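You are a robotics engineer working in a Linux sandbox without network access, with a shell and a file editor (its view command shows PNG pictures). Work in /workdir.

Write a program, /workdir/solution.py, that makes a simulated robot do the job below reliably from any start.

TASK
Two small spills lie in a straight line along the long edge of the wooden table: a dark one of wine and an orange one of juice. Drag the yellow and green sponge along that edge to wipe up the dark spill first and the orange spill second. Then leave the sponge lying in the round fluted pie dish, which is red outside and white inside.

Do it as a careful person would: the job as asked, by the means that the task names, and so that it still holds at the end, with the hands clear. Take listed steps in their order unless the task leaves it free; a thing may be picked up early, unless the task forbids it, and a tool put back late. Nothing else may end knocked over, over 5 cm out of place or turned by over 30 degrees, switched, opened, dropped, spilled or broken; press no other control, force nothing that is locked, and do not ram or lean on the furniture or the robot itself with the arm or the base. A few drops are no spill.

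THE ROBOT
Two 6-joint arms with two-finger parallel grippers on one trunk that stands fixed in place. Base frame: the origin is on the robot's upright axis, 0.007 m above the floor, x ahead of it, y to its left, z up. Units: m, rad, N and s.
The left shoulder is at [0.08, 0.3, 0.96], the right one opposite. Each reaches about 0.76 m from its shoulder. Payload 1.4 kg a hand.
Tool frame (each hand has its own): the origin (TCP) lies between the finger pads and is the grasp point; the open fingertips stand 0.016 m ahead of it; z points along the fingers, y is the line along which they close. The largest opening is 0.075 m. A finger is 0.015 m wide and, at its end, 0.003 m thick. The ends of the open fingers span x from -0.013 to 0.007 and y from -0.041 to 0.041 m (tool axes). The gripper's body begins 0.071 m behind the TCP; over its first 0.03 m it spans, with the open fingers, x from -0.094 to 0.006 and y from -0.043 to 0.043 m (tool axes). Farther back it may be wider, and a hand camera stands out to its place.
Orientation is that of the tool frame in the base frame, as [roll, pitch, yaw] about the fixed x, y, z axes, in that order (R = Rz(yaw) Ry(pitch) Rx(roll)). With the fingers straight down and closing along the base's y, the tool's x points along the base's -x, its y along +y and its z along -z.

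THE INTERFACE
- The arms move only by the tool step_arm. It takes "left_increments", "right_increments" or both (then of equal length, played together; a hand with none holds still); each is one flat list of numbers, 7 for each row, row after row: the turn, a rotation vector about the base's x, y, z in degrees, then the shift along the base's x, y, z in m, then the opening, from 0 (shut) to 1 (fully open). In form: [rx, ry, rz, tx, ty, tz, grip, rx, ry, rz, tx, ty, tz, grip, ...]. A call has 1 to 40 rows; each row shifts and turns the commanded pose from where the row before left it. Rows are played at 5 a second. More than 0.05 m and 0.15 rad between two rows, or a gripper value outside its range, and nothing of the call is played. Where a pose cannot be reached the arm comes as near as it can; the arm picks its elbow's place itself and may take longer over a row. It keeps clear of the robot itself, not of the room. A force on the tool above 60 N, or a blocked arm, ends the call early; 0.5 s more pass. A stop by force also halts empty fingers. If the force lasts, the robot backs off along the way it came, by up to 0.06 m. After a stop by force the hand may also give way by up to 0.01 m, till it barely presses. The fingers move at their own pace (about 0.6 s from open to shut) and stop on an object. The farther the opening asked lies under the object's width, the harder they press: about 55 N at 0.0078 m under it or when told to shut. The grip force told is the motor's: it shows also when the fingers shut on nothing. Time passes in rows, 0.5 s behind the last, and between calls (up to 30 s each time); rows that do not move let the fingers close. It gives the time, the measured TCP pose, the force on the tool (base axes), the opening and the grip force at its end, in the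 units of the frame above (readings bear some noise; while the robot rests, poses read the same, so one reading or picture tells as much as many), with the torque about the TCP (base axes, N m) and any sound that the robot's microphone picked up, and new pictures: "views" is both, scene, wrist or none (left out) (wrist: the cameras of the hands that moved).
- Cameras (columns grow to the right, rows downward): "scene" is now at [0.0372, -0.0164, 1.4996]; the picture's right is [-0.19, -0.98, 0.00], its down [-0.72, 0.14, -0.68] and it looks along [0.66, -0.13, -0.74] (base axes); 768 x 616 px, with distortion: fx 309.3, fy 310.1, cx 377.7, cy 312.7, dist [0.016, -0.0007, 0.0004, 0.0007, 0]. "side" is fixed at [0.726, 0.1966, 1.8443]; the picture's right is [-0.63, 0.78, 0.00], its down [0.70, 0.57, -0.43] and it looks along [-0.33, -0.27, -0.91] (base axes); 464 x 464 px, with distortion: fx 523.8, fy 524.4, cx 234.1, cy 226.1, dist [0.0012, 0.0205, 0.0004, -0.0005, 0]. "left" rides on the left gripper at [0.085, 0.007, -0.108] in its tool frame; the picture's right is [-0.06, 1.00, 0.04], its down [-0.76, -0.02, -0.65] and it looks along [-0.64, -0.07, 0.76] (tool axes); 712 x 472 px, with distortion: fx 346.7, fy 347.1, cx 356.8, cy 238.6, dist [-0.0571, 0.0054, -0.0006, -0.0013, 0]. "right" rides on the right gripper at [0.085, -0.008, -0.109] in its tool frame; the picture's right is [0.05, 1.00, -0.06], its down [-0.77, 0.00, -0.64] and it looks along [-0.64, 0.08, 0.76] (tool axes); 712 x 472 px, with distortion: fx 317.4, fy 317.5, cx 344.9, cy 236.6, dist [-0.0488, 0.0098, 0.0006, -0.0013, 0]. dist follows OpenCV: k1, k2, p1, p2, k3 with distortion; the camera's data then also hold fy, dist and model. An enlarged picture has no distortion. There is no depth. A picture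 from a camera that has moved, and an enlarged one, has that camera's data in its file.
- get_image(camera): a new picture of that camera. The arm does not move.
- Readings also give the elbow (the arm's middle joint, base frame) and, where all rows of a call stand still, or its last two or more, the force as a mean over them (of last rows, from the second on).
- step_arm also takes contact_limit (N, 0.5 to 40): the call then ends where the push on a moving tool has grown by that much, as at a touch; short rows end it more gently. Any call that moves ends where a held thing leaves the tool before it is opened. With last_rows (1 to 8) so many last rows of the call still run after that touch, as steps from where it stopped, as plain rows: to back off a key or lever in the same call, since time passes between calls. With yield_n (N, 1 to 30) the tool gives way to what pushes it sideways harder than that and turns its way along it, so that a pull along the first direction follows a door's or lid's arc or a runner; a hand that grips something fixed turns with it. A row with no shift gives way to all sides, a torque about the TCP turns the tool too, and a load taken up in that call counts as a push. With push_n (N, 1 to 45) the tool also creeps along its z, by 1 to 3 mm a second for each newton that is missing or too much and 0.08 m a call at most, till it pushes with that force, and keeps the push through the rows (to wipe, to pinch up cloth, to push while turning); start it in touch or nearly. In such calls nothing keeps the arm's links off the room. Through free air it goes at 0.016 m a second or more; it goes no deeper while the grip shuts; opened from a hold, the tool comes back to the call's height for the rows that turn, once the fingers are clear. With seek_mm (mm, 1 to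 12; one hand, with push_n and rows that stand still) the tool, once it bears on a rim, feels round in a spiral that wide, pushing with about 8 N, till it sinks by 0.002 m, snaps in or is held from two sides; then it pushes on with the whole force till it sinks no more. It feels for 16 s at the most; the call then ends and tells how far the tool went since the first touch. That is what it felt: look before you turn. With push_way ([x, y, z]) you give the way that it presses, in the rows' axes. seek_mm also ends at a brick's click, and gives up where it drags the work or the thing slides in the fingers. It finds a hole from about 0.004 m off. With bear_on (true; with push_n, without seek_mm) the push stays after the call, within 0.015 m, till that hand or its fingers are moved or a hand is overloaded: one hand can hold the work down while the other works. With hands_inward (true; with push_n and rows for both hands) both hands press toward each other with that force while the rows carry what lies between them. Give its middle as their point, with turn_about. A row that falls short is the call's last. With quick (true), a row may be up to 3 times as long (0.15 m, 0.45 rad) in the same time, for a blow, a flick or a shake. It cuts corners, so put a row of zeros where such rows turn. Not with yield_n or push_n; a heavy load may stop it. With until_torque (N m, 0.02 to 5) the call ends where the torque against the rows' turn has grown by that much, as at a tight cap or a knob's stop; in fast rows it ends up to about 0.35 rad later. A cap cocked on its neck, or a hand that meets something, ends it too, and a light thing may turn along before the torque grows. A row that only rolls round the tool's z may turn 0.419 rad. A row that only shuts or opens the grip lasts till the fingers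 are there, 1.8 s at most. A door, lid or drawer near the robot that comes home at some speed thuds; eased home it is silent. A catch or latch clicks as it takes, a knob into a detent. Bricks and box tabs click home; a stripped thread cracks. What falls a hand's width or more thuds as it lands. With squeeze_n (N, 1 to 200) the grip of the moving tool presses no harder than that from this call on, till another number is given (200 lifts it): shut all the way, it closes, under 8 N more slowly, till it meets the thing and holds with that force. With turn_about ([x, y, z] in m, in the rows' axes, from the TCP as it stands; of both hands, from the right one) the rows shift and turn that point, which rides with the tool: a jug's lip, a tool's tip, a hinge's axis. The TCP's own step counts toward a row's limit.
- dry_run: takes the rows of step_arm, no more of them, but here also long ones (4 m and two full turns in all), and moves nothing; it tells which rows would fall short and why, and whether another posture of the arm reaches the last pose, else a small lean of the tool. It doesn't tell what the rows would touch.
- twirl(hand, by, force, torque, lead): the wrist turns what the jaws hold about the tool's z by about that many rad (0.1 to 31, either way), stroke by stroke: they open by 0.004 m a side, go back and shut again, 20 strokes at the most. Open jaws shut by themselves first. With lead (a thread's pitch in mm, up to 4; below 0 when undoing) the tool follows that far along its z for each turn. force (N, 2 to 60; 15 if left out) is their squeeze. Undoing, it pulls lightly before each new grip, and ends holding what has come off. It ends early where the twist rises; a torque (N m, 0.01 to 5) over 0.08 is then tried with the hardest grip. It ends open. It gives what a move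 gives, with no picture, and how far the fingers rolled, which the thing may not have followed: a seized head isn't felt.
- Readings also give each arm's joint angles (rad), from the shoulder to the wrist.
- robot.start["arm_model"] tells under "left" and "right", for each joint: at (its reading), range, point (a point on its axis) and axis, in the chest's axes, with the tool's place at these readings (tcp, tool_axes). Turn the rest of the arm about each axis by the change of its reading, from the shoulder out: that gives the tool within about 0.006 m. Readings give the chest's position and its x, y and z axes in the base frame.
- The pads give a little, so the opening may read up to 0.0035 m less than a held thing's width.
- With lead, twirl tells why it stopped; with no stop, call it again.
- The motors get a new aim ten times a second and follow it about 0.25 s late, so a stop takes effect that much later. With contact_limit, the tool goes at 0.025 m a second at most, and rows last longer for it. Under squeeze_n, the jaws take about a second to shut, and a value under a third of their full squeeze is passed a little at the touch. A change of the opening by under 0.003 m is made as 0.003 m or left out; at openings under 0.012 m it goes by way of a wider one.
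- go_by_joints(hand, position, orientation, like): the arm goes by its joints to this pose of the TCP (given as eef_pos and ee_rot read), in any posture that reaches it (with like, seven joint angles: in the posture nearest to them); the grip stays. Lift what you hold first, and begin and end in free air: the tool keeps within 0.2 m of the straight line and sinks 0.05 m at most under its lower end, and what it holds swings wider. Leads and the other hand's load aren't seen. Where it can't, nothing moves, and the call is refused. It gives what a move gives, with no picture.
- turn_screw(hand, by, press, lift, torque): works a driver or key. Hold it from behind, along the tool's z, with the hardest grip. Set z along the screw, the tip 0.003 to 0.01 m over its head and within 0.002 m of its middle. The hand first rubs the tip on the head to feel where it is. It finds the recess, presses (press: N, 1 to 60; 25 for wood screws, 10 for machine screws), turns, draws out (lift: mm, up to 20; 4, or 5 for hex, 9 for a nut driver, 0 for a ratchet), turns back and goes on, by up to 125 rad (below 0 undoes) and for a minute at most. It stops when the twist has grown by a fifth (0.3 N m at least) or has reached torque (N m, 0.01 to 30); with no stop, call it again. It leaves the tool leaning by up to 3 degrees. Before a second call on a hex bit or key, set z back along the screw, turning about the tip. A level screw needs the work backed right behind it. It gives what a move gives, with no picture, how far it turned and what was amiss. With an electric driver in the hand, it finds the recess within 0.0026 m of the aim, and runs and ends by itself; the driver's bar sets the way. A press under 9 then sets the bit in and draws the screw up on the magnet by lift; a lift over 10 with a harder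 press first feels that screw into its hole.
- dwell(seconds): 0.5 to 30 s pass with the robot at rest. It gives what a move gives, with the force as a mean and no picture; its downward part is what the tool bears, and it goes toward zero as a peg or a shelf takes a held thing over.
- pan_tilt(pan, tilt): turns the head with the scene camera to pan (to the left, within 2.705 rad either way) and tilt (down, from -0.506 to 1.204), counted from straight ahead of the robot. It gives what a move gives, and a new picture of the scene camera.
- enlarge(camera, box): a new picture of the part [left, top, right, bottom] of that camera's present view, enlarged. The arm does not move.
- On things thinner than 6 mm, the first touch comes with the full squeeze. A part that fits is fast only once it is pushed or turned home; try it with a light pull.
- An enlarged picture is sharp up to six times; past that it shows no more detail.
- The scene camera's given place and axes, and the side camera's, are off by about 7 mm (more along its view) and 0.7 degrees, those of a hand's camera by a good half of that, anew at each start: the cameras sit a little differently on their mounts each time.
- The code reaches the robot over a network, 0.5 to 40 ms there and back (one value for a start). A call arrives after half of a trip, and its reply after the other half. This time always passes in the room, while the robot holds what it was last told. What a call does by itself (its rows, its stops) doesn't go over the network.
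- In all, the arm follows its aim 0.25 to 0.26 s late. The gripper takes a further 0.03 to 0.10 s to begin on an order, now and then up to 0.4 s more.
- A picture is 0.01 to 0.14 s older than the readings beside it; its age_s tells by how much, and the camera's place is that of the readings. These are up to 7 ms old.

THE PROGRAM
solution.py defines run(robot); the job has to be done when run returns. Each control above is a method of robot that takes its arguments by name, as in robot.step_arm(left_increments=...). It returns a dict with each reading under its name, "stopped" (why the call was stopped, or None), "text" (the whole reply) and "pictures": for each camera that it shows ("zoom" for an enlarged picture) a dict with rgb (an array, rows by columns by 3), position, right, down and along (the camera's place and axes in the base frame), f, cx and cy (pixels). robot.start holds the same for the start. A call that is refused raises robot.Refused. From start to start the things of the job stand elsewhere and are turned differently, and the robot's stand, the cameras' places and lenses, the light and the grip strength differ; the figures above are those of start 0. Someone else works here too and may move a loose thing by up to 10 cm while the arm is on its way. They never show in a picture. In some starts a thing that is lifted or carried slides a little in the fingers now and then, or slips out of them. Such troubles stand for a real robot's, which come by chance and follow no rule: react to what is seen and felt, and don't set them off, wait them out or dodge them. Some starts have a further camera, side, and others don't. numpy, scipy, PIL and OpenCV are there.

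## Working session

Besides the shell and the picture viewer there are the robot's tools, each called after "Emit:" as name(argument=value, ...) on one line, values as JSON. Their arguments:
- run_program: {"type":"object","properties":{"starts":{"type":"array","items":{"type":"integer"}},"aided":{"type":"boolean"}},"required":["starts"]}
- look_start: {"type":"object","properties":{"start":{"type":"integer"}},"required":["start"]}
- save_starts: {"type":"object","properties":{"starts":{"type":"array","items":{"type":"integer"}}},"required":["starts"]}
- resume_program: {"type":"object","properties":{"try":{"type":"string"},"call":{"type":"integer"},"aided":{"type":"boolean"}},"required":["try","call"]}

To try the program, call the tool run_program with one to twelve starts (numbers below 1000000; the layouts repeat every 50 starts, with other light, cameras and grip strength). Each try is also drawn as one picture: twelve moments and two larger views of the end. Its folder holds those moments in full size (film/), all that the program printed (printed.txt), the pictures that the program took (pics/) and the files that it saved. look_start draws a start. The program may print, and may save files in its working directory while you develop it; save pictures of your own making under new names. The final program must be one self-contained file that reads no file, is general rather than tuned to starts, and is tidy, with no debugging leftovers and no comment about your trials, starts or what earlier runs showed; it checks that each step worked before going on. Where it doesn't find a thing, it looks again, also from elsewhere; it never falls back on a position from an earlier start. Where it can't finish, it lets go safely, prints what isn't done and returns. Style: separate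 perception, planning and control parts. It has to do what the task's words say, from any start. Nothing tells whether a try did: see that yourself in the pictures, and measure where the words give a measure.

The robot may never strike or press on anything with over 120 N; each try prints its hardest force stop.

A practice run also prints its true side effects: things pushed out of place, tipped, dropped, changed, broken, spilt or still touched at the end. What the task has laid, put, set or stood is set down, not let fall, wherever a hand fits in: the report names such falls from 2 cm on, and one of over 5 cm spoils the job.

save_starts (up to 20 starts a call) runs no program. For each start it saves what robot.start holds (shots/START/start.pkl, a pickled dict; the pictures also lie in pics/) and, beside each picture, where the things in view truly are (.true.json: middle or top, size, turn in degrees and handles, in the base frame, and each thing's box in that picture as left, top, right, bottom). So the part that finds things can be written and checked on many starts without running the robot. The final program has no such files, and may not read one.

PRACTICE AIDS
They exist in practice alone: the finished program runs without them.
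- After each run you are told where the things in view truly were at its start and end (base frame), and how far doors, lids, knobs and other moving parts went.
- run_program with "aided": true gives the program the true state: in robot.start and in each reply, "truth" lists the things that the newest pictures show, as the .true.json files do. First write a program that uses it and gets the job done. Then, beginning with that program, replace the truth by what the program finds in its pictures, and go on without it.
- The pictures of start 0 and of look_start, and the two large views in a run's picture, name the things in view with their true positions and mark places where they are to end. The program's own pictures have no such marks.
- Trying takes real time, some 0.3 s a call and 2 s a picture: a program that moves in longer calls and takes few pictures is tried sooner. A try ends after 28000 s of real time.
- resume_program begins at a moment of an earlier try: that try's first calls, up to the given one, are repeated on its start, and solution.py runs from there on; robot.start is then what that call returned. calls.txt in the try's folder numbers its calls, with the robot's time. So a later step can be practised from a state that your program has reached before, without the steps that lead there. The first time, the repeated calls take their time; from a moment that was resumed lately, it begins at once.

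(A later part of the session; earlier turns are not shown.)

```bash
cd /workdir && cat src/a_model.py; cat dev/trace.py
```

```text
"""Wipe up the wine spill, then the juice spill, and leave the sponge in the pie dish.

The head camera maps the table, and a hand camera guides each hand onto the sponge. The sponge
is carried between the fingers; where it is too far away for that, it is dragged under the shut
fingertips. To change hands or holds, it is set down on the table.

Parts: models, perception, planning, control, and the job that joins them. Poses are 4 x 4
matrices in the base frame; most functions take whole arrays of them. The sponge's frame lies in
the middle of its underside, with x along its length.
"""
import re
from dataclasses import dataclass, field, replace
from itertools import product

import cv2
import numpy as np
from scipy import ndimage, optimize
from scipy.spatial import ConvexHull, KDTree
from scipy.spatial.transform import Rotation

# ======================================================================================
# Models
# ======================================================================================

UP = np.array([0.0, 0.0, 1.0])
WORKTOP_HEIGHT = 0.90                      # in the map; each hand's camera measures the true height
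SPONGE = np.array([0.094, 0.064, 0.031])   # length, width, height
SCOURER = 0.008                            # thickness of the green layer
DISH_HEIGHT, DISH_FLOOR, DISH_WALL = 0.046, 0.008, 0.028
GLASS_RADIUS, GLASS_HEIGHT, WINE_LEVEL = 0.040, 0.105, 0.022

SHOULDER, UPPER_ARM, FOREARM, WRIST_LINK, ELBOW_CRANK = 0.02, 0.264, 0.2522, 0.074, 0.24
WRIST_IN_TOOL = np.array([-0.0442, 0.0, -0.1662])
CAMERA_IN_TOOL = np.array([0.085, 0.0, -0.108])
FINGERTIP, FULL_OPENING = 0.016, 0.075
# Joints: swing, shoulder, elbow, wrist pitch, wrist yaw, roll.
JOINT_LOW = np.array([-1.45, -0.90, 0.24, -1.536, -1.536, -2.059])
JOINT_HIGH = np.array([1.45, 2.059, 2.75, 1.536, 1.536, 2.059])
JOINT_STIFFNESS = np.array([80.0, 80.0, 80.0, 10.0, 10.0, 10.0])


class Setback(Exception):
    """A step did not work; the job looks again and plans anew."""


def length(vectors):
    return np.sqrt(np.einsum("...i,...i", vectors, vectors))


def heading(angle):
    """Level unit vectors that point along the given angles."""
    angle = np.asarray(angle, float)
    return np.stack([np.cos(angle), np.sin(angle), np.zeros_like(angle)], -1)


def compass(count):
    """So many angles, evenly spread round the circle."""
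    return np.arange(count) * 2 * np.pi / count


def at_height(points, height):
    points = np.asarray(points, float)[..., :2]
    return np.concatenate([points, np.broadcast_to(height, points.shape[:-1])[..., None]], -1)


def turn(axis, angle):
    """Rotation matrices about a coordinate axis, one for each angle."""
    angle = np.asarray(angle, float)
    i, j = {"x": (1, 2), "y": (2, 0), "z": (0, 1)}[axis]
    matrix = np.tile(np.eye(3), angle.shape + (1, 1))
    matrix[..., i, i] = matrix[..., j, j] = np.cos(angle)
    matrix[..., j, i] = np.sin(angle)
    matrix[..., i, j] = -np.sin(angle)
    return matrix


def frame(position, axes):
    pose = np.tile(np.eye(4), np.broadcast_shapes(np.shape(position)[:-1], axes.shape[:-2]) + (1, 1))
    pose[..., :3, 3], pose[..., :3, :3] = position, axes
    return pose


def place_of(pose):
    return pose[..., :3, 3]


def axes_of(pose):
    return pose[..., :3, :3]


def yaw_of(pose):
    return np.arctan2(pose[..., 1, 0], pose[..., 0, 0])


def shifted(pose, shift):
    return frame(place_of(pose) + shift, axes_of(pose))


def lying(centre, height, yaw):
    """The poses of things that lie level."""
    return frame(at_height(centre, height), turn("z", yaw))


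def carried(pose, points):
    """Points (n, 3) of a pose's own frame, in the base frame."""
    return place_of(pose)[..., None, :] + points @ np.swapaxes(axes_of(pose), -1, -2)


def difference(start, end):
    """The shift and the rotation vector that lead from one pose to another."""
    shift, change = place_of(end) - place_of(start), axes_of(end) @ np.swapaxes(axes_of(start), -1, -2)
    return shift, Rotation.from_matrix(change.reshape(-1, 3, 3)).as_rotvec().reshape(shift.shape)


def travel(start, end):
    """How far the hand has to go between two poses, with turns counted in."""
    return length(length((end - start)[..., :3, :] * (0.11, 0.11, 0.11, 1.0)))


def between(start, end, count):
    """So many evenly spaced poses after the start, up to the end."""
    shift, spin = (part[..., None, :] * np.linspace(1 / count, 1, count)[:, None] for part in difference(start, end))
    change = Rotation.from_rotvec(spin.reshape(-1, 3)).as_matrix().reshape(spin.shape + (3,))
    return frame(place_of(start)[..., None, :] + shift, change @ axes_of(start)[..., None, :, :])


def tool_axes(azimuth, lean, roll=0.0):
    """Fingers down, leaning towards the azimuth, then rolled about their own length (degrees)."""
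    return turn("z", np.radians(azimuth)) @ turn("y", np.radians(180 - lean)) @ turn("z", np.radians(roll))


def hand_spheres(opening):
    """Spheres (x, y, z, radius in the tool frame) that outline fingers, body and camera."""
    spheres = [(-0.044, 0, -0.115, 0.032), (-0.044, 0, -0.145, 0.032), (-0.078, 0, -0.105, 0.02),
               (0.093, 0, -0.120, 0.019)]
    spheres += [(x, 0, -0.121, 0.008) for x in (0.0, 0.03, 0.06)]
    for side in (-1, 1):
        spheres += [(x, side * 0.032, -0.084, 0.014) for x in (-0.004, -0.044, -0.083)]
        finger = ((0.005, 0.014, 0.002), (-0.008, 0.014, 0.002), (0.003, -0.012, 0.005), (-0.028, -0.012, 0.005),
                  (0.0, -0.036, 0.009), (-0.05, -0.036, 0.009), (-0.004, -0.062, 0.013),
                  (-0.044, -0.062, 0.013), (-0.082, -0.066, 0.013))
        spheres += [(x, side * (opening / 2 + radius), z, radius) for x, z, radius in finger]
    return np.array(spheres)


class Arm:
    """The kinematics of one arm, placed in the head camera's map."""

    def __init__(self, name, side):
        self.name, self.side = name, side
        self.error = np.zeros(3)   # where the hand reads, less where it is in the map
        self.calibrated = False

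    @property
    def base(self):
        return np.array([0.06, 0.3 * self.side, 0.96]) - self.error

    def chain(self, joints):
        """Shoulder, elbow, wrist pitch joint, wrist centre, and the tool's pose."""
        swing, shoulder, elbow, pitch, yaw, roll = np.moveaxis(joints, -1, 0)
        out = heading(swing)
        points = [self.base + SHOULDER * out]
        slope = shoulder + elbow + pitch
        for size, angle in ((UPPER_ARM, shoulder), (FOREARM, shoulder + elbow - ELBOW_CRANK), (WRIST_LINK, slope)):
            points.append(points[-1] + size * (np.sin(angle)[..., None] * out + np.cos(angle)[..., None] * UP))
        axes = turn("z", swing) @ turn("y", slope) @ turn("x", -yaw) @ turn("z", roll)
        return (*points, frame(points[-1] - axes @ WRIST_IN_TOOL, axes))

    def tool(self, joints):
        return self.chain(joints)[-1]

    def solve(self, tool):
        """Joint angles for tool poses, and the reach (m) that each pose leaves to spare."""
        wrist = place_of(tool) + axes_of(tool) @ WRIST_IN_TOOL - self.base
        swing = np.arctan2(wrist[..., 1], wrist[..., 0])
        local = turn("z", -swing) @ axes_of(tool)
        slope = np.arctan2(local[..., 0, 2], local[..., 2, 2]) % (2 * np.pi)
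        yaw = np.arcsin(np.clip(local[..., 1, 2], -1, 1))
        local = turn("y", -slope) @ local
        roll = np.arctan2(-local[..., 0, 1], local[..., 0, 0])
        out = length(wrist[..., :2]) - SHOULDER - WRIST_LINK * np.sin(slope)
        rise = wrist[..., 2] - WRIST_LINK * np.cos(slope)
        span = np.hypot(out, rise)
        bend = np.arccos(np.clip((span ** 2 - UPPER_ARM ** 2 - FOREARM ** 2) / (2 * UPPER_ARM * FOREARM), -1, 0.975))
        shoulder = np.arctan2(out, rise) - np.arctan2(FOREARM * np.sin(bend), UPPER_ARM + FOREARM * np.cos(bend))
        elbow = bend + ELBOW_CRANK
        joints = np.stack([swing, shoulder, elbow, slope - shoulder - elbow, yaw, roll], -1)
        play = np.minimum(joints - JOINT_LOW, JOINT_HIGH - joints)
        play[..., 2] = JOINT_HIGH[2] - elbow
        return joints, np.minimum(UPPER_ARM + FOREARM - span, 0.15 * play.min(-1))

    def within_reach(self, tool):
        """The same poses, drawn back to what the joints can take."""
        return self.tool(np.clip(self.solve(tool)[0], JOINT_LOW + 0.01, JOINT_HIGH - 0.01))

    def spheres(self, joints, opening):
        """Centres (..., n, 3) and radii (n) of spheres that outline hand, wrist and forearm."""
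        _, elbow, pitch, wrist, tool = self.chain(joints)
        motor = np.cross(wrist - pitch, heading(joints[..., 0] + np.pi / 2)) / WRIST_LINK
        links = [wrist, wrist + 0.055 * motor, (wrist + pitch) / 2]
        links += [pitch + share * (elbow - pitch) for share in np.linspace(0, 1, 6)]
        spheres = hand_spheres(opening)
        return (np.concatenate([carried(tool, spheres[:, :3]), np.stack(links, -2)], -2),
                np.r_[spheres[:, 3], [0.04] * len(links)])


def sponge_points(bottom=0.0, margin=0.0):
    """The corners of the sponge's rounded block from a height upward, in its own frame."""
    rounding = 0.007
    ways = heading(compass(12) + np.pi / 12)[:, :2]
    rim = np.sign(ways) * (SPONGE[:2] / 2 - rounding) + (rounding + margin) * ways
    return np.r_[at_height(rim, bottom), at_height(rim, SPONGE[2])]


@dataclass
class Rectangle:
    centre: np.ndarray
    yaw: float           # of the long sides
    half: np.ndarray     # half length, half width

    def to_local(self, points):
        return (points[..., :2] - self.centre) @ turn("z", self.yaw)[:2, :2]

    def to_base(self, local):
        return self.centre + local @ turn("z", self.yaw)[:2, :2].T

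    def inside(self, points):
        """How far the points lie inside the outline."""
        depth = self.half - np.abs(self.to_local(points))
        return np.minimum(depth[..., 0], depth[..., 1])

    def grown(self, margin):
        return replace(self, half=self.half + margin)

    def corners(self, height):
        return at_height(self.to_base(self.half * np.array([[1, 1], [-1, 1], [-1, -1], [1, -1]])), height)


@dataclass
class Dish:
    centre: np.ndarray
    radius: float
    tone: np.ndarray     # the paleness and the saturation that tell its inside from the wood

    def covers(self, sponges):
        """Whether the sponges' middles lie within the rim."""
        return length(place_of(sponges)[..., :2] - self.centre) < self.radius

    def depth_profile(self, points):
        """How high the dish's inside is over its floor, below the points."""
        beyond_rim = length(points[..., :2] - self.centre) - self.radius
        return np.interp(beyond_rim, (-DISH_WALL, 0), (0, DISH_HEIGHT - DISH_FLOOR))

    def holds(self, sponge):
        """Whether the sponge lies over the floor."""
        return length(place_of(sponge)[:2] - self.centre) < self.radius - DISH_WALL - SPONGE[1] / 3


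@dataclass
class Spill:
    name: str
    area: Rectangle      # as first seen; its x runs along the table's edge, from wine to juice
    colour: np.ndarray   # its departure from the wood
    wet: Rectangle       # what is left of it, in the area's own frame
    wipes: int = 0


@dataclass
class Scene:
    """The head camera's map of the table."""
    eye: np.ndarray = None                      # the camera's place
    table: Rectangle = None
    height: float = WORKTOP_HEIGHT
    dish: Dish = None
    sponge: np.ndarray = None
    glasses: list = field(default_factory=list)
    spills: list = None                         # those still to be wiped, in their order
    tried: list = field(default_factory=list)   # tool poses at which the sponge was approached in this stage


# ---------------- dev only ----------------
def hs(m):
    h=m.hold; T=h.tool if isinstance(h,Grip) else m.sponges[0]@h.tool
    z=T[:3,2]; lean=np.degrees(np.arccos(-z[2])); az=np.degrees(np.arctan2(z[1],z[0]))
    if isinstance(h,Grip): return f"{h.arm.name[0].upper()}grip{lean*np.sign(z[0]+1e-9):.0f}/{abs(T[0,3])*1000:.0f}"
    r=tool_axes(az,lean).T@T[:3,:3]
    return f"{h.arm.name[0].upper()}pin({az:.0f},{lean:.0f},{np.degrees(np.arctan2(r[1,0],r[0,0])):.0f})"
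def run(robot):
    import sys, pickle, time, traceback
    out = sys.stdout
    sys.stdout = open('log.txt', 'w', buffering=1)
    np.set_printoptions(linewidth=200, suppress=True, precision=3)
    brief = []
    def ps(p): return 'None' if p is None else f"({p[0,3]:.3f},{p[1,3]:.3f},{p[2,3]:.3f},{np.degrees(yaw_of(p))%180:.0f})"
    first = {}
    def ts(r):
        o = ''
        for s in r.get('truth', []):
            if s['name']=='sponge':
                c=np.array(s['corners']);e=[c[1]-c[0]+c[2]-c[3],c[2]-c[1]+c[3]-c[0]];L=[np.linalg.norm(x[:2]) for x in e];k=int(np.argmax(L))
                o += f"truth {s['centre']} {np.degrees(np.arctan2(e[k][1],e[k][0]))%180:.0f} top {s['top_z']} "
            elif s['name'] in ('pie dish', 'wine glass'):
                old = first.setdefault(s['name'], [])
                if not any(length(np.array(s['centre']) - c) < 0.002 for c in old): old.append(np.array(s['centre'])); o += f"NEW {s['name']} {s['centre']} "
        return o
    shots = []
    class R:
        start = robot.start; Refused = robot.Refused
        def __getattr__(s, name):
            def f(**k):
                try: r = getattr(robot, name)(**k)
                except robot.Refused as e: print('    REFUSED', name, e); brief.append('(refused)'); raise
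                if r.get('stopped'): print('    STOPPED', r['stopped']); brief.append('(stop)')
                if 'out of reach' in r['text']: print('    REACH', [l for l in r['text'].split('\n') if 'reach' in l]); brief.append('(reach)')
                if 'sound' in r['text'] or 'hear' in r['text']: print('    SOUND', [l for l in r['text'].split('\n') if 'sound' in l or 'hear' in l]); brief.append('(sound)')
                if r.get('pictures'):
                    print(f'  pic{len(shots)}', name, k.get('camera'), ts(r))
                    shots.append(dict(name=name, pictures=r['pictures'], truth=r.get('truth'), reply={a: b for a, b in job.rig.reply.items() if a != 'pictures'}, errors=[a.error.copy() for a in job.rig.arms],
                        scene=pickle.loads(pickle.dumps(__import__('dataclasses').asdict(job.scene)))))
                return r
            return f
    job = Job(R())
    def wrap(cls, name, before=None, after=None):
        old = getattr(cls, name)
        def f(*a, **k):
            if before: before(*a, **k)
            r = old(*a, **k)
            if after: after(r, *a, **k)
            return r
        setattr(cls, name, f)
    def moved(r, s, arm, *a, **k):
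        d, w = difference(s.aim(arm), s.pose(arm)); q = s.reply; hand = arm.name
        print(f"    t={q['t']:.1f} {hand} at {place_of(s.pose(arm))} err {(d*1000).round()} rot {np.degrees(w).round(1)} F {q[hand+'_force']} w {q[hand+'_grip_width']} {q[hand+'_grip_force']}")
    wrap(Rig, 'move', None, moved)
    def mv(m, *a):
        print(m.purpose, hs(m), *[ps(p) for p in m.sponges], 'via', *[ps(p) for p in m.route])
        brief.append({'take': hs(m), 'drag': hs(m), 'drag over': hs(m)}.get(m.purpose, m.purpose.split()[-1]) + (':' + job.scene.spills[0].name if m.purpose in ('wipe', 'drag over') else ''))
    for n in ('begin', 'proceed'): wrap(Planner, n, None, mv)
    def ms(r, s, h, e):
        shots[-1]['expected'] = e
        print('  measured', ps(r), 'expected', ps(e), 'error so far', h.error)
    wrap(Eyes, 'measure_sponge', None, ms)
    def fs(r, p, g):
        if r is not None and len(g) == 1:
            d, w = difference(g[0], r); print('  follow', (d*1000).round(), np.degrees(w).round(1))
        elif len(g) == 1: print('  follow None')
        if len(g) == 1: shots[-1]['dragged'] = g[0]
    old_fit = fit_sponge
    def fit2(p, g):
        r = old_fit(p, g); fs(r, p, g); return r
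    globals()['fit_sponge'] = fit2
    wrap(Eyes, 'sponge_follows', None, lambda r, *a: r or brief.append('(cut)'))
    def sp(c): return ' '.join(f"{p.name} {p.area.centre} wet {(p.wet.centre*1000).round()} {(p.wet.half*1000).round()}" for p in c.spills)
    def sv(r, s, *a):
        c = s.scene; print('  scene sponge', ps(c.sponge), 'dish', c.dish.centre, round(c.dish.radius, 3), 'glasses', *c.glasses, sp(c))
    wrap(Eyes, 'survey', None, sv); wrap(Eyes, 'glance', None, sv)
    wrap(Eyes, 'update_spills', None, lambda r, s, p: print('  spill visible', r, sp(s.scene)))
    wrap(Setback, '__init__', lambda s, t: brief.append('[' + t[:70] + ']'))
    wrap(Job, 'give_up', lambda s, *a: brief.append('GIVE UP'))
    try:
        job.run()
    except Exception:
        print(traceback.format_exc()); brief.append('CRASH ' + traceback.format_exc()[-400:])
    for s in shots:
        for p in s['pictures'].values(): p.pop('rgb')
    pickle.dump(shots, open('shots.pkl', 'wb'))
    print(' '.join(brief)); sys.stdout = out; print(' '.join(brief))
```

```bash
cd /workdir && cat src/*.py dev/trace.py > solution.py && cat src/b_perc.py
```

```text
# ======================================================================================
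# Perception
# ======================================================================================

class Picture:
    """A picture, the lens model that it was taken with, and a mask of what is to be ignored."""

    def __init__(self, data, shift=0.0):
        self.rgb = np.ascontiguousarray(data["rgb"], np.uint8)
        self.hidden = np.zeros(self.rgb.shape[:2], np.uint8)
        self.size = np.array(self.rgb.shape[1::-1])
        self.position = np.array(data["position"], float) + shift
        self.axes = Rotation.from_matrix(np.array([data["right"], data["down"], data["along"]], float).T).as_matrix()
        self.focal = np.array([data["f"], data.get("fy", data["f"])], float)
        self.middle = np.array([data["cx"], data["cy"]], float)
        self.lens = np.array(data.get("dist", np.zeros(5)), float)

    def project(self, points):
        """The pixels (column, row) at which points show."""
        local = (points - self.position) @ self.axes
        depth = np.maximum(local[..., 2], 0.3 * length(local[..., :2]) + 1e-6)
        x, y = local[..., 0] / depth, local[..., 1] / depth
        k1, k2, p1, p2, k3 = self.lens
        r2 = np.minimum(x * x + y * y, 3.0)
        gain = 1 + r2 * (k1 + r2 * (k2 + r2 * k3))
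        bent = np.stack([x * gain + 2 * p1 * x * y + p2 * (r2 + 2 * x * x),
                         y * gain + 2 * p2 * x * y + p1 * (r2 + 2 * y * y)], -1)
        return bent * self.focal + self.middle

    def on_level(self, pixels, height):
        """Where the pixels' rays meet a level plane."""
        bent = (np.asarray(pixels, float).reshape(-1, 1, 2) - self.middle) / self.focal
        rays = at_height(cv2.undistortPoints(bent, np.eye(3), self.lens)[:, 0], 1.0) @ self.axes.T
        return self.position + rays * ((height - self.position[2]) / np.minimum(rays[:, 2:], -1e-3))

    def cover(self, *shapes):
        """The pixels covered by convex shapes, each given as a set of points."""
        mask = np.zeros_like(self.hidden)
        for shape in shapes:
            cv2.fillConvexPoly(mask, cv2.convexHull(self.project(shape).round().astype(np.int32)), 1)
        return mask

    def hide_spheres(self, centres, radii):
        circle = heading(compass(16))[:, :2]
        self.hidden |= self.cover(*(centre + radius * circle @ np.linalg.svd([centre - self.position])[2][1:]
                                    for centre, radius in zip(centres, radii)))

    def hide_vessel(self, centre, foot, rim):
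        """Ignore a round vessel; its foot and its rim are each a (radius, height)."""
        circle = heading(compass(24))[:, :2]
        self.hidden |= self.cover(np.concatenate([at_height(centre + radius * circle, z) for radius, z in (foot, rim)]))


class TopView:
    """A picture redrawn from straight above, on a level rectangle."""

    def __init__(self, picture, area, height, step):
        self.step = step
        along, across = (np.arange(-half, half, step) for half in area.half)
        self.points = area.to_base(np.stack(np.meshgrid(along, across), -1))
        pixels = picture.project(at_height(self.points, height)).astype(np.float32)
        self.rgb = cv2.remap(picture.rgb, pixels, None, cv2.INTER_LINEAR)
        self.seen = cv2.remap(1 - picture.hidden, pixels, None, cv2.INTER_NEAREST) > 0


def hsv(rgb):
    """Hue in degrees (-60 to 300), saturation and value (0 to 1)."""
    smooth = cv2.GaussianBlur(rgb.astype(np.float32) / 255, (0, 0), 1.0)
    hue, saturation, value = cv2.split(cv2.cvtColor(smooth, cv2.COLOR_RGB2HSV))
    return (hue + 60) % 360 - 60, saturation, value


def linear_colours(rgb):
    return cv2.split(cv2.GaussianBlur((rgb.astype(np.float32) / 255) ** 2.2, (0, 0), 0.8))


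def morph(mask, operation, radius):
    kernel = cv2.getStructuringElement(cv2.MORPH_ELLIPSE, (2 * radius + 1, 2 * radius + 1))
    return cv2.morphologyEx(mask.astype(np.uint8), operation, kernel) > 0


def blobs(mask, least):
    """The connected parts of a mask with at least so many pixels, largest first."""
    _, labels, stats, _ = cv2.connectedComponentsWithStats(mask.astype(np.uint8))
    areas = stats[1:, cv2.CC_STAT_AREA]
    return [labels == i + 1 for i in np.argsort(-areas) if areas[i] >= least]


def outline(mask, seen):
    """Rows and columns round the largest part of a mask, without those next to the unseen."""
    contours = cv2.findContours(mask.astype(np.uint8), cv2.RETR_EXTERNAL, cv2.CHAIN_APPROX_NONE)[0]
    columns, rows = max(contours, key=len)[:, 0].T
    certain = morph(np.pad(seen, 1), cv2.MORPH_ERODE, 3)[rows + 1, columns + 1]
    return rows[certain], columns[certain]


def smallest_rectangle(points):
    centre, size, angle = cv2.minAreaRect((1000 * points).astype(np.float32))
    yaw = np.radians(angle + (90 if size[0] < size[1] else 0))
    return Rectangle(np.array(centre) / 1000, yaw % np.pi, np.sort(size)[::-1] / 2000)


def aligned_rectangle(points, yaw):
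    axes = turn("z", yaw)[:2, :2]
    low, high = (points @ axes).min(0), (points @ axes).max(0)
    return Rectangle(axes @ (low + high) / 2, yaw, (high - low) / 2)


def find_table(picture, height):
    """The wooden top: the box round the large smooth brown patches, with each side moved onto its edge."""
    view = TopView(picture, Rectangle(np.array([0.6, 0.0]), 0.0, np.array([0.45, 0.9])), height, 0.004)
    hue, saturation, value = hsv(view.rgb)
    chroma = saturation * value
    slope = np.hypot(*np.gradient(np.log(value + 0.02)))
    wood = view.seen & (hue > -15) & (hue < 60) & (saturation > 0.18) & (slope < 0.07)
    least = round(0.08 / view.step ** 2)
    if wood.sum() < least:
        return None
    wood &= chroma > 0.55 * np.sort(chroma[wood])[-least]
    patches = blobs(morph(wood, cv2.MORPH_OPEN, 3), least / 2)
    if not patches:
        return None
    rough = smallest_rectangle(view.points[np.any(patches, 0)]).grown(np.array([0.35, 0.1]))
    fits = [snap_to_edges(picture, replace(rough, yaw=rough.yaw + change), height)
            for change in np.radians(np.arange(-8, 8.1, 0.5))]
    table = max(fits, key=lambda fit: fit[0])[1]
    return table if table.half[0] > 1.3 * table.half[1] > 0.2 else None


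def first_peak(profile):
    """Index of the first peak that is at least half as high as the highest."""
    return np.argmax((profile == ndimage.maximum_filter1d(profile, 5)) & (profile >= 0.5 * profile.max()))


def snap_to_edges(picture, area, height):
    """How sharply the brown ends at four lines within an area, and the rectangle that they make."""
    view = TopView(picture, area, height, 0.003)
    _, saturation, value = hsv(view.rgb)
    strength, sides = 0.0, []
    for axis, half in zip((1, 0), area.half):
        rise = (np.gradient(saturation * value, axis=axis) * view.seen).sum(1 - axis)
        middle = len(rise) // 2
        first, last = middle - first_peak(rise[middle::-1]), middle + first_peak(-rise[middle:])
        strength += rise[first] - rise[last]
        sides.append(np.array([first, last]) * view.step - half)
    return strength, Rectangle(area.to_base(np.mean(sides, 1)), area.yaw, np.ptp(sides, axis=1) / 2)


def fit_circle(points):
    """Centre, radius, and which of the points lie on the circle."""
    linear = np.linalg.lstsq(np.c_[2 * points, np.ones(len(points))], length(points) ** 2, rcond=None)[0]
    guess = np.r_[linear[:2], np.sqrt(linear[2] + linear[:2] @ linear[:2])]
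    fit = optimize.least_squares(lambda x: length(points - x[:2]) - x[2], guess, loss="cauchy", f_scale=0.003)
    return fit.x[:2], fit.x[2], np.abs(fit.fun) < 0.006


def tones(rgb):
    """The paleness and the saturation of each pixel."""
    return cv2.GaussianBlur(rgb[..., 1], (0, 0), 1.0), hsv(rgb)[1]


def find_dish(picture, table, height):
    """The pie dish: a large pale patch whose outline is a circle at the height of the rim."""
    view = TopView(picture, table.grown(0.08), height + DISH_HEIGHT, 0.002)
    paleness, saturation = tones(view.rgb)
    top = view.seen & (table.inside(view.points) > 0)
    if not top.any():
        return None
    pale = np.percentile(paleness[top], [40, 97]) @ (0.55, 0.45)
    for patch in blobs(morph(view.seen & (paleness > pale), cv2.MORPH_OPEN, 2), 2000):
        rim = view.points[outline(patch, view.seen)]
        if len(rim) < 100:
            continue
        centre, radius, on_circle = fit_circle(rim)
        if 0.09 < radius < 0.17 and on_circle.mean() > 0.6 and on_circle.sum() * view.step > 2.2 * radius:
            brown = 0.3 * np.median(saturation[patch]) + 0.7 * np.median(saturation[top])
            return Dish(centre, radius + 0.002, np.array([pale, brown]))
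    return None


def follow_dish(picture, dish, table, height):
    """The centre of a partly hidden dish: the old one, unless its disc clearly fits better elsewhere."""
    view = TopView(picture, table.grown(0.08), height + DISH_HEIGHT, 0.002)
    paleness, saturation = tones(view.rgb)
    distance = length(view.points - dish.centre)
    evidence = np.where(paleness > dish.tone[0], 1.0, -1.0 * (saturation > dish.tone[1]))
    evidence *= view.seen & ((table.inside(view.points) > 0.05) | (distance < dish.radius))
    size = 2 * round(dish.radius / view.step) - 1
    disc = cv2.getStructuringElement(cv2.MORPH_ELLIPSE, (size, size)) * view.step ** 2
    fit = cv2.filter2D(evidence, -1, disc, borderType=cv2.BORDER_CONSTANT) - 0.005 * distance
    best = np.where(distance < 0.12, fit, -1).argmax()
    return view.points.reshape(-1, 2)[best] if fit.flat[best] > fit.flat[distance.argmin()] + 0.0006 else dish.centre


def green_mask(rgb):
    """Where the scourer shows: greener than the vivid foam, and darker or more vivid than the dish."""
    hue, saturation, value = hsv(rgb)
    green = (hue > 50 + 40 * np.maximum(saturation, 2 * value - 0.8)) & (hue < 185)
    vivid = (saturation > np.maximum(0.12, value - 0.56)) & (saturation * value > 0.03)
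    return morph(green & vivid, cv2.MORPH_OPEN, 2)


def find_sponge(picture, table, height):
    """The sponge's pose, from the outline of its green layer."""
    view = TopView(picture, table.grown(0.04), height + SPONGE[2] - SCOURER / 2, 0.001)
    for patch in blobs(green_mask(view.rgb) & view.seen, 3000):
        top = smallest_rectangle(view.points[patch])
        if np.abs(2 * top.half - SPONGE[:2]).max() < 0.014 and table.inside(top.centre) > -0.01:
            return lying(top.centre, height, top.yaw)
    return None


def sponge_has_moved(picture, sponge):
    """Whether green shows beside the place where the sponge lay, or is missing on its top."""
    area = Rectangle(place_of(sponge)[:2], yaw_of(sponge), SPONGE[:2] / 2)
    view = TopView(picture, area.grown(0.05), place_of(sponge)[2] + SPONGE[2] - SCOURER / 2, 0.001)
    green, depth = green_mask(view.rgb), area.inside(view.points)
    return bool(blobs(view.seen & green & (depth < -0.008), 150) or blobs(view.seen & ~green & (depth > 0.008), 900))


def find_edges(picture, tint, pose, corners, reach):
    """Points on a block's outline, the outline's normals there, and the pixels nearby where a tint ends."""
    corners = corners[ConvexHull(picture.project(carried(pose, corners)), qhull_options="QJ").vertices]
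    following = np.roll(corners, -1, 0)
    sides = picture.project(carried(pose, following)) - picture.project(carried(pose, corners))
    side, share = np.divmod(np.interp(np.arange(60) / 60 * length(sides).sum(),
                                      np.r_[0, np.cumsum(length(sides))], range(len(sides) + 1)), 1)
    side = side.astype(int)
    points = corners[side] + share[:, None] * (following - corners)[side]
    normals = sides[side, ::-1] * (1, -1) / length(sides[side])[:, None]
    steps = np.arange(-reach, reach, 0.25)[:, None]
    pixels = picture.project(carried(pose, points))[:, None] + steps * normals[:, None]
    profiles, seen = (cv2.remap(layer, pixels.astype(np.float32), None, cv2.INTER_LINEAR)
                      for layer in (tint, 1 - picture.hidden))
    drops = -ndimage.gaussian_filter1d(profiles, 5, order=1, mode="nearest") * ndimage.minimum_filter1d(seen, 25)
    sharp = (seen[:, 4 * reach] > 0) & (drops.max(1) > 0.007)
    return points[sharp], normals[sharp], pixels[sharp, drops[sharp].argmax(1)]


def fit_block(picture, layers, guess):
    """How many edge points agree with the best pose near a guess, and that pose."""
    def pose(x):
        return frame(place_of(guess) + 0.1 * x[:3], Rotation.from_rotvec(x[3:]).as_matrix() @ axes_of(guess))

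    def gaps(x):
        return ((picture.project(carried(pose(x), points)) - pixels) * normals).sum(1)

    x = np.zeros(6)
    for reach in (36, 24, 16, 10, 7, 5):
        edges = [find_edges(picture, tint, pose(x), corners, reach) for tint, corners in layers]
        points, normals, pixels = map(np.concatenate, zip(*edges))
        x = optimize.least_squares(lambda x: np.r_[gaps(x), np.repeat(2 * reach * x[3:5], 20), x], x,
                                   loss="cauchy", f_scale=reach / 4, max_nfev=20).x
    strayed = np.abs(x).max() > 1.0
    return 0 if strayed else (np.abs(gaps(x)) < 2.0).sum(), pose(x)


def fit_sponge(picture, guesses):
    """The sponge's pose as a hand camera sees it: its block fitted to the edges of its two colours."""
    red, green, blue = np.log(np.array(linear_colours(picture.rgb)) + np.float32(0.003))
    layers = ((green - red, sponge_points(SPONGE[2] - SCOURER)), (2 * green - red - blue, sponge_points()))
    support, pose = max((fit_block(picture, layers, guess) for guess in guesses), key=lambda fit: fit[0])
    return pose if support >= 40 else None


def guess_sponge(picture, expected):
    """The expected pose, moved to the middle of the green that shows near it."""
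    near = picture.cover(carried(expected, sponge_points(margin=0.06))) > picture.hidden
    patches, foot = blobs(green_mask(picture.rgb) & near, 400), place_of(expected)[2]
    if not patches:
        return expected
    centre = picture.on_level(np.argwhere(np.any(patches, 0)).mean(0)[::-1], foot + SPONGE[2] - SCOURER / 2)[0]
    return lying(centre, foot, yaw_of(expected))


CAMERA_ERRORS = np.array(list(product(np.arange(-8, 9, 2), np.arange(-12, 12.5, 0.75), np.arange(-12, 13, 2)))) / 1000


def match_fingers(picture, tool):
    """For each error that a hand camera's given place may have, how sharply the open fingers' outline then shows."""
    corners = np.array([(-31, 1.5, -10), (-5, 0.5, 17), (7, 1.5, 17), (7, 5.5, 2), (9, 8, -20)]) / 1000
    finger = np.concatenate([np.linspace(*ends, 8, endpoint=False) for ends in zip(corners, corners[1:])])
    fingers = (finger + (0, FULL_OPENING / 2, 0)) * np.array([[(1, 1, 1)], [(1, -1, 1)]])
    pixels = picture.project(carried(tool, fingers + CAMERA_ERRORS[:, None, None]))
    normals = np.gradient(pixels.mean(0), axis=1) * (1, -1)
    slopes = np.stack(np.gradient(cv2.GaussianBlur(np.log(picture.rgb + 10.0), (0, 0), 1.5), axis=(0, 1)), -1)
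    columns, rows = np.moveaxis(np.clip(pixels.round().astype(int), 0, picture.size - 1), -1, 0)
    return np.sqrt(length(np.einsum("...ij,...j", slopes[rows, columns], normals)) / length(normals)).mean((1, 2))


def wood_level(values, seen, step):
    """The median of what is seen within 0.13 m along the grain."""
    reach = round(0.13 / step)
    padded = np.pad(np.where(seen, values, np.inf), ((0, 0), (reach, reach)), constant_values=np.inf)
    windows = np.sort(np.lib.stride_tricks.sliding_window_view(padded, 2 * reach + 1, axis=1)[..., ::3], -1)
    level = np.take_along_axis(windows, np.isfinite(windows).sum(-1, keepdims=True) // 2, -1)[..., 0]
    return np.where(np.isfinite(level), level, values)


def find_glasses(picture, scene):
    """The centres of the glasses, from the dark red discs of the wine in them."""
    level = scene.height + WINE_LEVEL
    view = TopView(picture, scene.table, level, 0.002)
    behind = picture.position[:2] + (view.points - picture.position[:2]) * (
        (picture.position[2] - scene.height) / (picture.position[2] - level))
    seen = view.seen & (scene.table.inside(behind) > 0.006)
    red, green, _ = linear_colours(view.rgb)
    wood = np.sqrt(wood_level(green, seen, view.step) * np.median(green[seen]))
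    wine = morph(seen & (green < 0.3 * wood) & (red > 1.3 * green), cv2.MORPH_OPEN, 1)
    disc = cv2.getStructuringElement(cv2.MORPH_ELLIPSE, (33, 33))
    bare, filled = (cv2.filter2D(mask.astype(float), -1, disc / disc.sum(), borderType=cv2.BORDER_CONSTANT)
                    for mask in (wine, morph(wine, cv2.MORPH_CLOSE, 10)))
    share = cv2.GaussianBlur(bare, (0, 0), 1.5) * (filled > 0.6) * (scene.table.inside(view.points) > 0.025)
    share[length(view.points - scene.dish.centre) < scene.dish.radius + 0.025] = 0
    centres = []
    while share.any():
        centres.append(view.points[np.unravel_index(share.argmax(), share.shape)])
        share[length(view.points - centres[-1]) < 1.8 * GLASS_RADIUS] = 0
    return centres


class Stains:
    """How far each spot of the top departs from the wood, in warmth and in yellowness.

    Both are differences between colour channels, so that the white sheen drops out, and both
    are given in units of the wood's own scatter.
    """

    def __init__(self, picture, scene, wet_areas):
        self.view = view = TopView(picture, scene.table.grown(-0.01), scene.height, 0.002)
        red, green, blue = linear_colours(view.rgb)
        dry = view.seen.copy()
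        for area in wet_areas:
            dry &= area.inside(view.points) < -0.005
        warm, yellow = (wood_level(channel - blue, dry, view.step) for channel in (red, green))
        warm = np.maximum(warm, 1e-3)
        warmth = (red - blue) / warm
        colour = np.stack([warmth - 1, (green - blue - yellow * warmth) / warm], -1)
        scatter = 1.48 * np.median(np.abs(colour[dry]), 0) + 1e-4
        self.colour = colour / scatter
        # Outlines are sought in the colours as they are, since the wood's level has steps of its own.
        chroma = np.maximum(red - blue, 0.1 * warm)
        self.plain_colour = np.stack([np.log(chroma), (green - blue) / chroma], -1) / scatter
        purity = chroma / (red + 1e-3)
        self.grey = purity < 0.9 * np.median(purity[dry])

    def trace(self, allowed, tints):
        """Points round the most sharply bounded patch of one of the tints, centred on an allowed spot."""
        view = self.view
        centres = 2 * np.argwhere((allowed & view.seen)[::2, ::2])
        spokes = heading(compass(24))[:, None, :2] * np.arange(0.008, 0.05, view.step)[:, None]
        cells = (centres[:, None, None] + spokes / view.step).round().astype(int)
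        rows, columns = np.moveaxis(np.clip(cells, 0, np.array(view.seen.shape) - 1), -1, 0)
        seen = view.seen[rows, columns]
        best, points = 2.8, None
        for tint in heading(np.radians(tints))[:, :2]:
            profile = (self.plain_colour @ tint)[rows, columns]
            drop = (profile[..., :-3] - profile[..., 3:]) * (seen[..., :-3] & seen[..., 3:])
            sharpness = np.sort(drop.max(-1), -1)[:, 3:12].mean(-1)
            if sharpness.max(initial=0) > best:
                i = sharpness.argmax()
                rim = np.arange(24), drop[i].argmax(-1) + 2
                best, points = sharpness[i], view.points[rows[i][rim], columns[i][rim]]
        return points

    def describe(self, name, points, yaw):
        area = aligned_rectangle(points, yaw)
        colour = np.median(self.colour[length(self.view.points - points.mean(0)) < 0.012], 0)
        return Spill(name, area, colour, Rectangle(np.zeros(2), 0.0, area.half))

    def unseen(self, spill):
        """The mask of where a spill may still be, out of view; a small part of it does not count."""
        was_wet = length((spill.area.to_local(self.view.points) - spill.wet.centre) / (spill.wet.half + 0.002)) < 1
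        hidden = was_wet & ~self.view.seen
        return hidden & (hidden.sum() * self.view.step ** 2 > 0.4 * spill.area.half.prod())

    def remains(self, spill):
        """The rectangle round what may be left of a spill, in the frame of its area; None if it is gone."""
        contrast = length(spill.colour)
        wet = self.view.seen & (spill.area.inside(self.view.points) > -0.012)
        wet &= length(self.colour - spill.colour) < 0.6 * contrast + 1.0
        wet &= self.colour @ spill.colour / contrast > max((0.45 + 0.1 * spill.wipes) * contrast, 3.5)
        if spill.name == "wine":
            wet &= self.grey
        patches = blobs(morph(wet, cv2.MORPH_OPEN, 1) | self.unseen(spill), 10)
        if not patches:
            return None
        return aligned_rectangle(spill.area.to_local(self.view.points[np.any(patches, 0)]), 0.0)


def find_spills(picture, scene):
    """The dark spill, and the orange one that lies in line with it along the table."""
    stains = Stains(picture, scene, [])
    wine = stains.trace(stains.grey & (stains.colour[..., 0] < -6), [180])
    if wine is None:
        return None
    area = aligned_rectangle(wine, scene.table.yaw)
    stains = Stains(picture, scene, [area])
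    along, across = np.moveaxis(np.abs(area.to_local(stains.view.points)), -1, 0)
    juice = stains.trace((across < 0.025) & (along > 0.08) & (along < 0.35), np.arange(-90, 91, 30))
    if juice is None:
        return None
    yaw = area.yaw + (np.pi if area.to_local(juice.mean(0))[0] < 0 else 0.0)
    return [stains.describe("wine", wine, yaw), stains.describe("juice", juice, yaw)]


class Eyes:
    """Takes the pictures and keeps the scene up to date."""

    MOST_WIPES = 5
    HEAD_TURNS = [{"pan": pan, "tilt": tilt} for pan, tilt in ((0.0, 0.8), (0.35, 0.9), (-0.35, 0.9), (0.0, 0.6))]

    def __init__(self, rig):
        self.rig = rig
        self.scene = Scene()
        self.overview = None
        self.camera_odds = {arm: -0.002 * (length(CAMERA_ERRORS) / 0.004) ** 2 for arm in rig.arms}

    def prepare(self, data):
        """A picture of the head camera, with the arms masked out."""
        picture = Picture(data)
        for arm in self.rig.arms:
            joints = arm.solve(self.rig.pose(arm))[0]
            centres, radii = arm.spheres(joints, self.rig.width(arm))
            picture.hide_spheres(centres, radii + 0.018)
            shoulder, elbow, pitch = arm.chain(joints)[:3]
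            for end in (shoulder, pitch):
                picture.hide_spheres(np.linspace(end, elbow + 0.06 * UP, 7), [0.05] * 7)
        return picture

    def close_up(self):
        """A new picture of the table, enlarged to fill it."""
        scene, area = self.scene, self.scene.table.grown(0.03)
        pixels = self.overview.project(np.r_[area.corners(scene.height), area.corners(scene.height + DISH_HEIGHT)])
        box = np.clip([pixels.min(0), pixels.max(0)], 0, self.overview.size).astype(int)
        return self.prepare(self.rig.robot.enlarge(camera="scene", box=box.ravel().tolist())["pictures"]["zoom"])

    def survey(self):
        """With the arms out of the way, find everything; turn the head if something is missing."""
        robot, scene = self.rig.robot, self.scene
        for direction in (None, *self.HEAD_TURNS):
            if direction or scene.table is None:
                reply = robot.pan_tilt(**direction) if direction else robot.get_image(camera="scene")
                self.overview = self.prepare(reply["pictures"]["scene"])
                scene.eye, scene.table = self.overview.position, find_table(self.overview, scene.height)
            missing = self.find_all(self.close_up()) if scene.table else "table"
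            if not missing:
                return
        raise Setback(f"the {missing} could not be found")

    def find_all(self, picture):
        """Fill in the scene; returns the name of what is missing, if anything."""
        scene = self.scene
        dish = find_dish(picture, scene.table, scene.height)
        if dish is None:
            return "pie dish"
        sponge = find_sponge(picture, scene.table, scene.height)
        if sponge is not None and dish.holds(sponge):
            sponge = find_sponge(picture, scene.table, scene.height + DISH_FLOOR)
        if sponge is None:
            return "sponge"
        scene.dish, scene.sponge = dish, sponge
        picture.hidden |= picture.cover(carried(sponge, sponge_points(margin=0.004)))
        self.update_glasses(picture, clear_view=True)
        if scene.spills is None:
            scene.spills = find_spills(picture, scene)
        else:
            self.update_spills(picture)
        return "spills" if scene.spills is None else None

    def glance(self):
        """Update whatever the arms leave in view; returns the picture."""
        scene, picture = self.scene, self.close_up()
        scene.dish.centre = follow_dish(picture, scene.dish, scene.table, scene.height)
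        self.update_glasses(picture, clear_view=False)
        return picture

    def sees_change(self, sponge=None):
        """Whether the dish has been moved, or a sponge that lay in the given pose."""
        centre, picture = self.scene.dish.centre, self.glance()
        if length(self.scene.dish.centre - centre) > 0.012:
            return True
        return sponge is not None and sponge_has_moved(picture, sponge)

    def update_glasses(self, picture, clear_view):
        """A known glass is given up only where it is seen again, or has clearly been moved."""
        scene, dish, top = self.scene, self.scene.dish, self.scene.height

        def is_near(glass, others, reach):
            return any(length(glass - other) < reach for other in others)

        picture.hide_vessel(dish.centre, (dish.radius - 0.01, top), (dish.radius + 0.004, top + DISH_HEIGHT))
        found = [glass for glass in find_glasses(picture, scene) if clear_view or is_near(glass, scene.glasses, 0.12)]
        unseen = [glass for glass in scene.glasses if not is_near(glass, found, 0.12 if clear_view else 0.02)]
        scene.glasses = found + unseen
        for glass in scene.glasses:
            picture.hide_vessel(glass, (GLASS_RADIUS, top), (GLASS_RADIUS + 0.008, top + GLASS_HEIGHT))

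    def update_spills(self, picture):
        """See what is left of the spill that is due; returns whether its place is in view."""
        spills = self.scene.spills
        if not spills or not spills[0].wipes:
            return True
        due, stains = spills[0], Stains(picture, self.scene, [spill.area for spill in spills])
        in_view = not stains.unseen(due).any()
        due.wet = stains.remains(due)
        if due.wet is None or due.wipes >= self.MOST_WIPES:
            print(f"Not done: a trace of {due.name} stays." if due.wet else f"The {due.name} is wiped up.")
            spills.pop(0)
            self.scene.tried.clear()
        return in_view

    def hand_view(self, arm):
        """A new picture from a hand's camera, whose place is corrected by where the fingers have shown so far."""
        picture = Picture(self.rig.robot.get_image(camera=arm.name)["pictures"][arm.name], -arm.error)
        tool, width = self.rig.pose(arm), self.rig.width(arm)
        if width > FULL_OPENING - 0.002:
            self.camera_odds[arm] += match_fingers(picture, tool)
        picture.position -= axes_of(tool) @ CAMERA_ERRORS[self.camera_odds[arm].argmax()]
        centres = hand_spheres(width)[:, :3]
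        fingers = [centres[(centres[:, 2] > -0.05) & (side * centres[:, 1] > 0)] for side in (-1, 1)]
        picture.hidden |= morph(picture.cover(*carried(tool, np.array(fingers))), cv2.MORPH_DILATE, 14)
        return picture

    def measure_sponge(self, arm, expected):
        """The sponge's pose by a hand's camera; None if it does not show near the expected one."""
        tool, picture = self.rig.pose(arm), self.hand_view(arm)
        seen = fit_sponge(picture, (expected, guess_sponge(picture, expected)))
        if seen is None:
            return None
        # How the sponge is turned is known, so any other turn that shows is an error in the hand's reading.
        place = place_of(tool) + axes_of(expected) @ axes_of(seen).T @ (place_of(seen) - place_of(tool))
        return lying(place, place[2], yaw_of(seen))

    def sponge_follows(self, arm, expected):
        """Whether a dragged sponge still lies flat under the fingers, turned as it was."""
        seen = fit_sponge(self.hand_view(arm), [expected])
        return seen is not None and length(difference(expected, seen)[1]) < np.radians(13)

    def sponge_clings(self, arm, left, held):
        """Whether the sponge has risen from where it was left, towards where the hand would now hold it."""
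        seen = fit_sponge(self.hand_view(arm), (left, *between(left, held, 4)))
        return seen is not None and place_of(seen)[2] > place_of(left)[2] + 0.018
```

Emit:
run_program(starts=[15830], aided=true)

```text
start 15830: the program ran to its end; ended at 359 s after 227 calls; force stops 0; side effects: none; picture: runs/048_start15830/film.png
truly, at the start (base frame, m): sponge middle [0.427, 0.121, 0.91]; pie dish middle [0.505, -0.082, 0.916], turned 93.0 degrees; wine glass middle [0.471, 0.321, 0.946], turned -60.0 degrees; wine glass middle [0.64, -0.252, 0.946], turned -68.0 degrees
truly, at the end (base frame, m): sponge middle [0.498, -0.079, 0.917]; pie dish middle [0.505, -0.082, 0.916], turned 93.0 degrees; wine glass middle [0.471, 0.321, 0.946], turned -60.0 degrees
Lpin(-15,35,88) Lgrip-15/0 (stop) aside Lgrip25/0 aside Lgrip42/32 (stop) wipe:wine aside Lgrip42/20 (stop) aside Lpin(-45,62,-88) Rpin(45,54,-88):juice Lpin(-15,62,-88) Lgrip42/20 place
```

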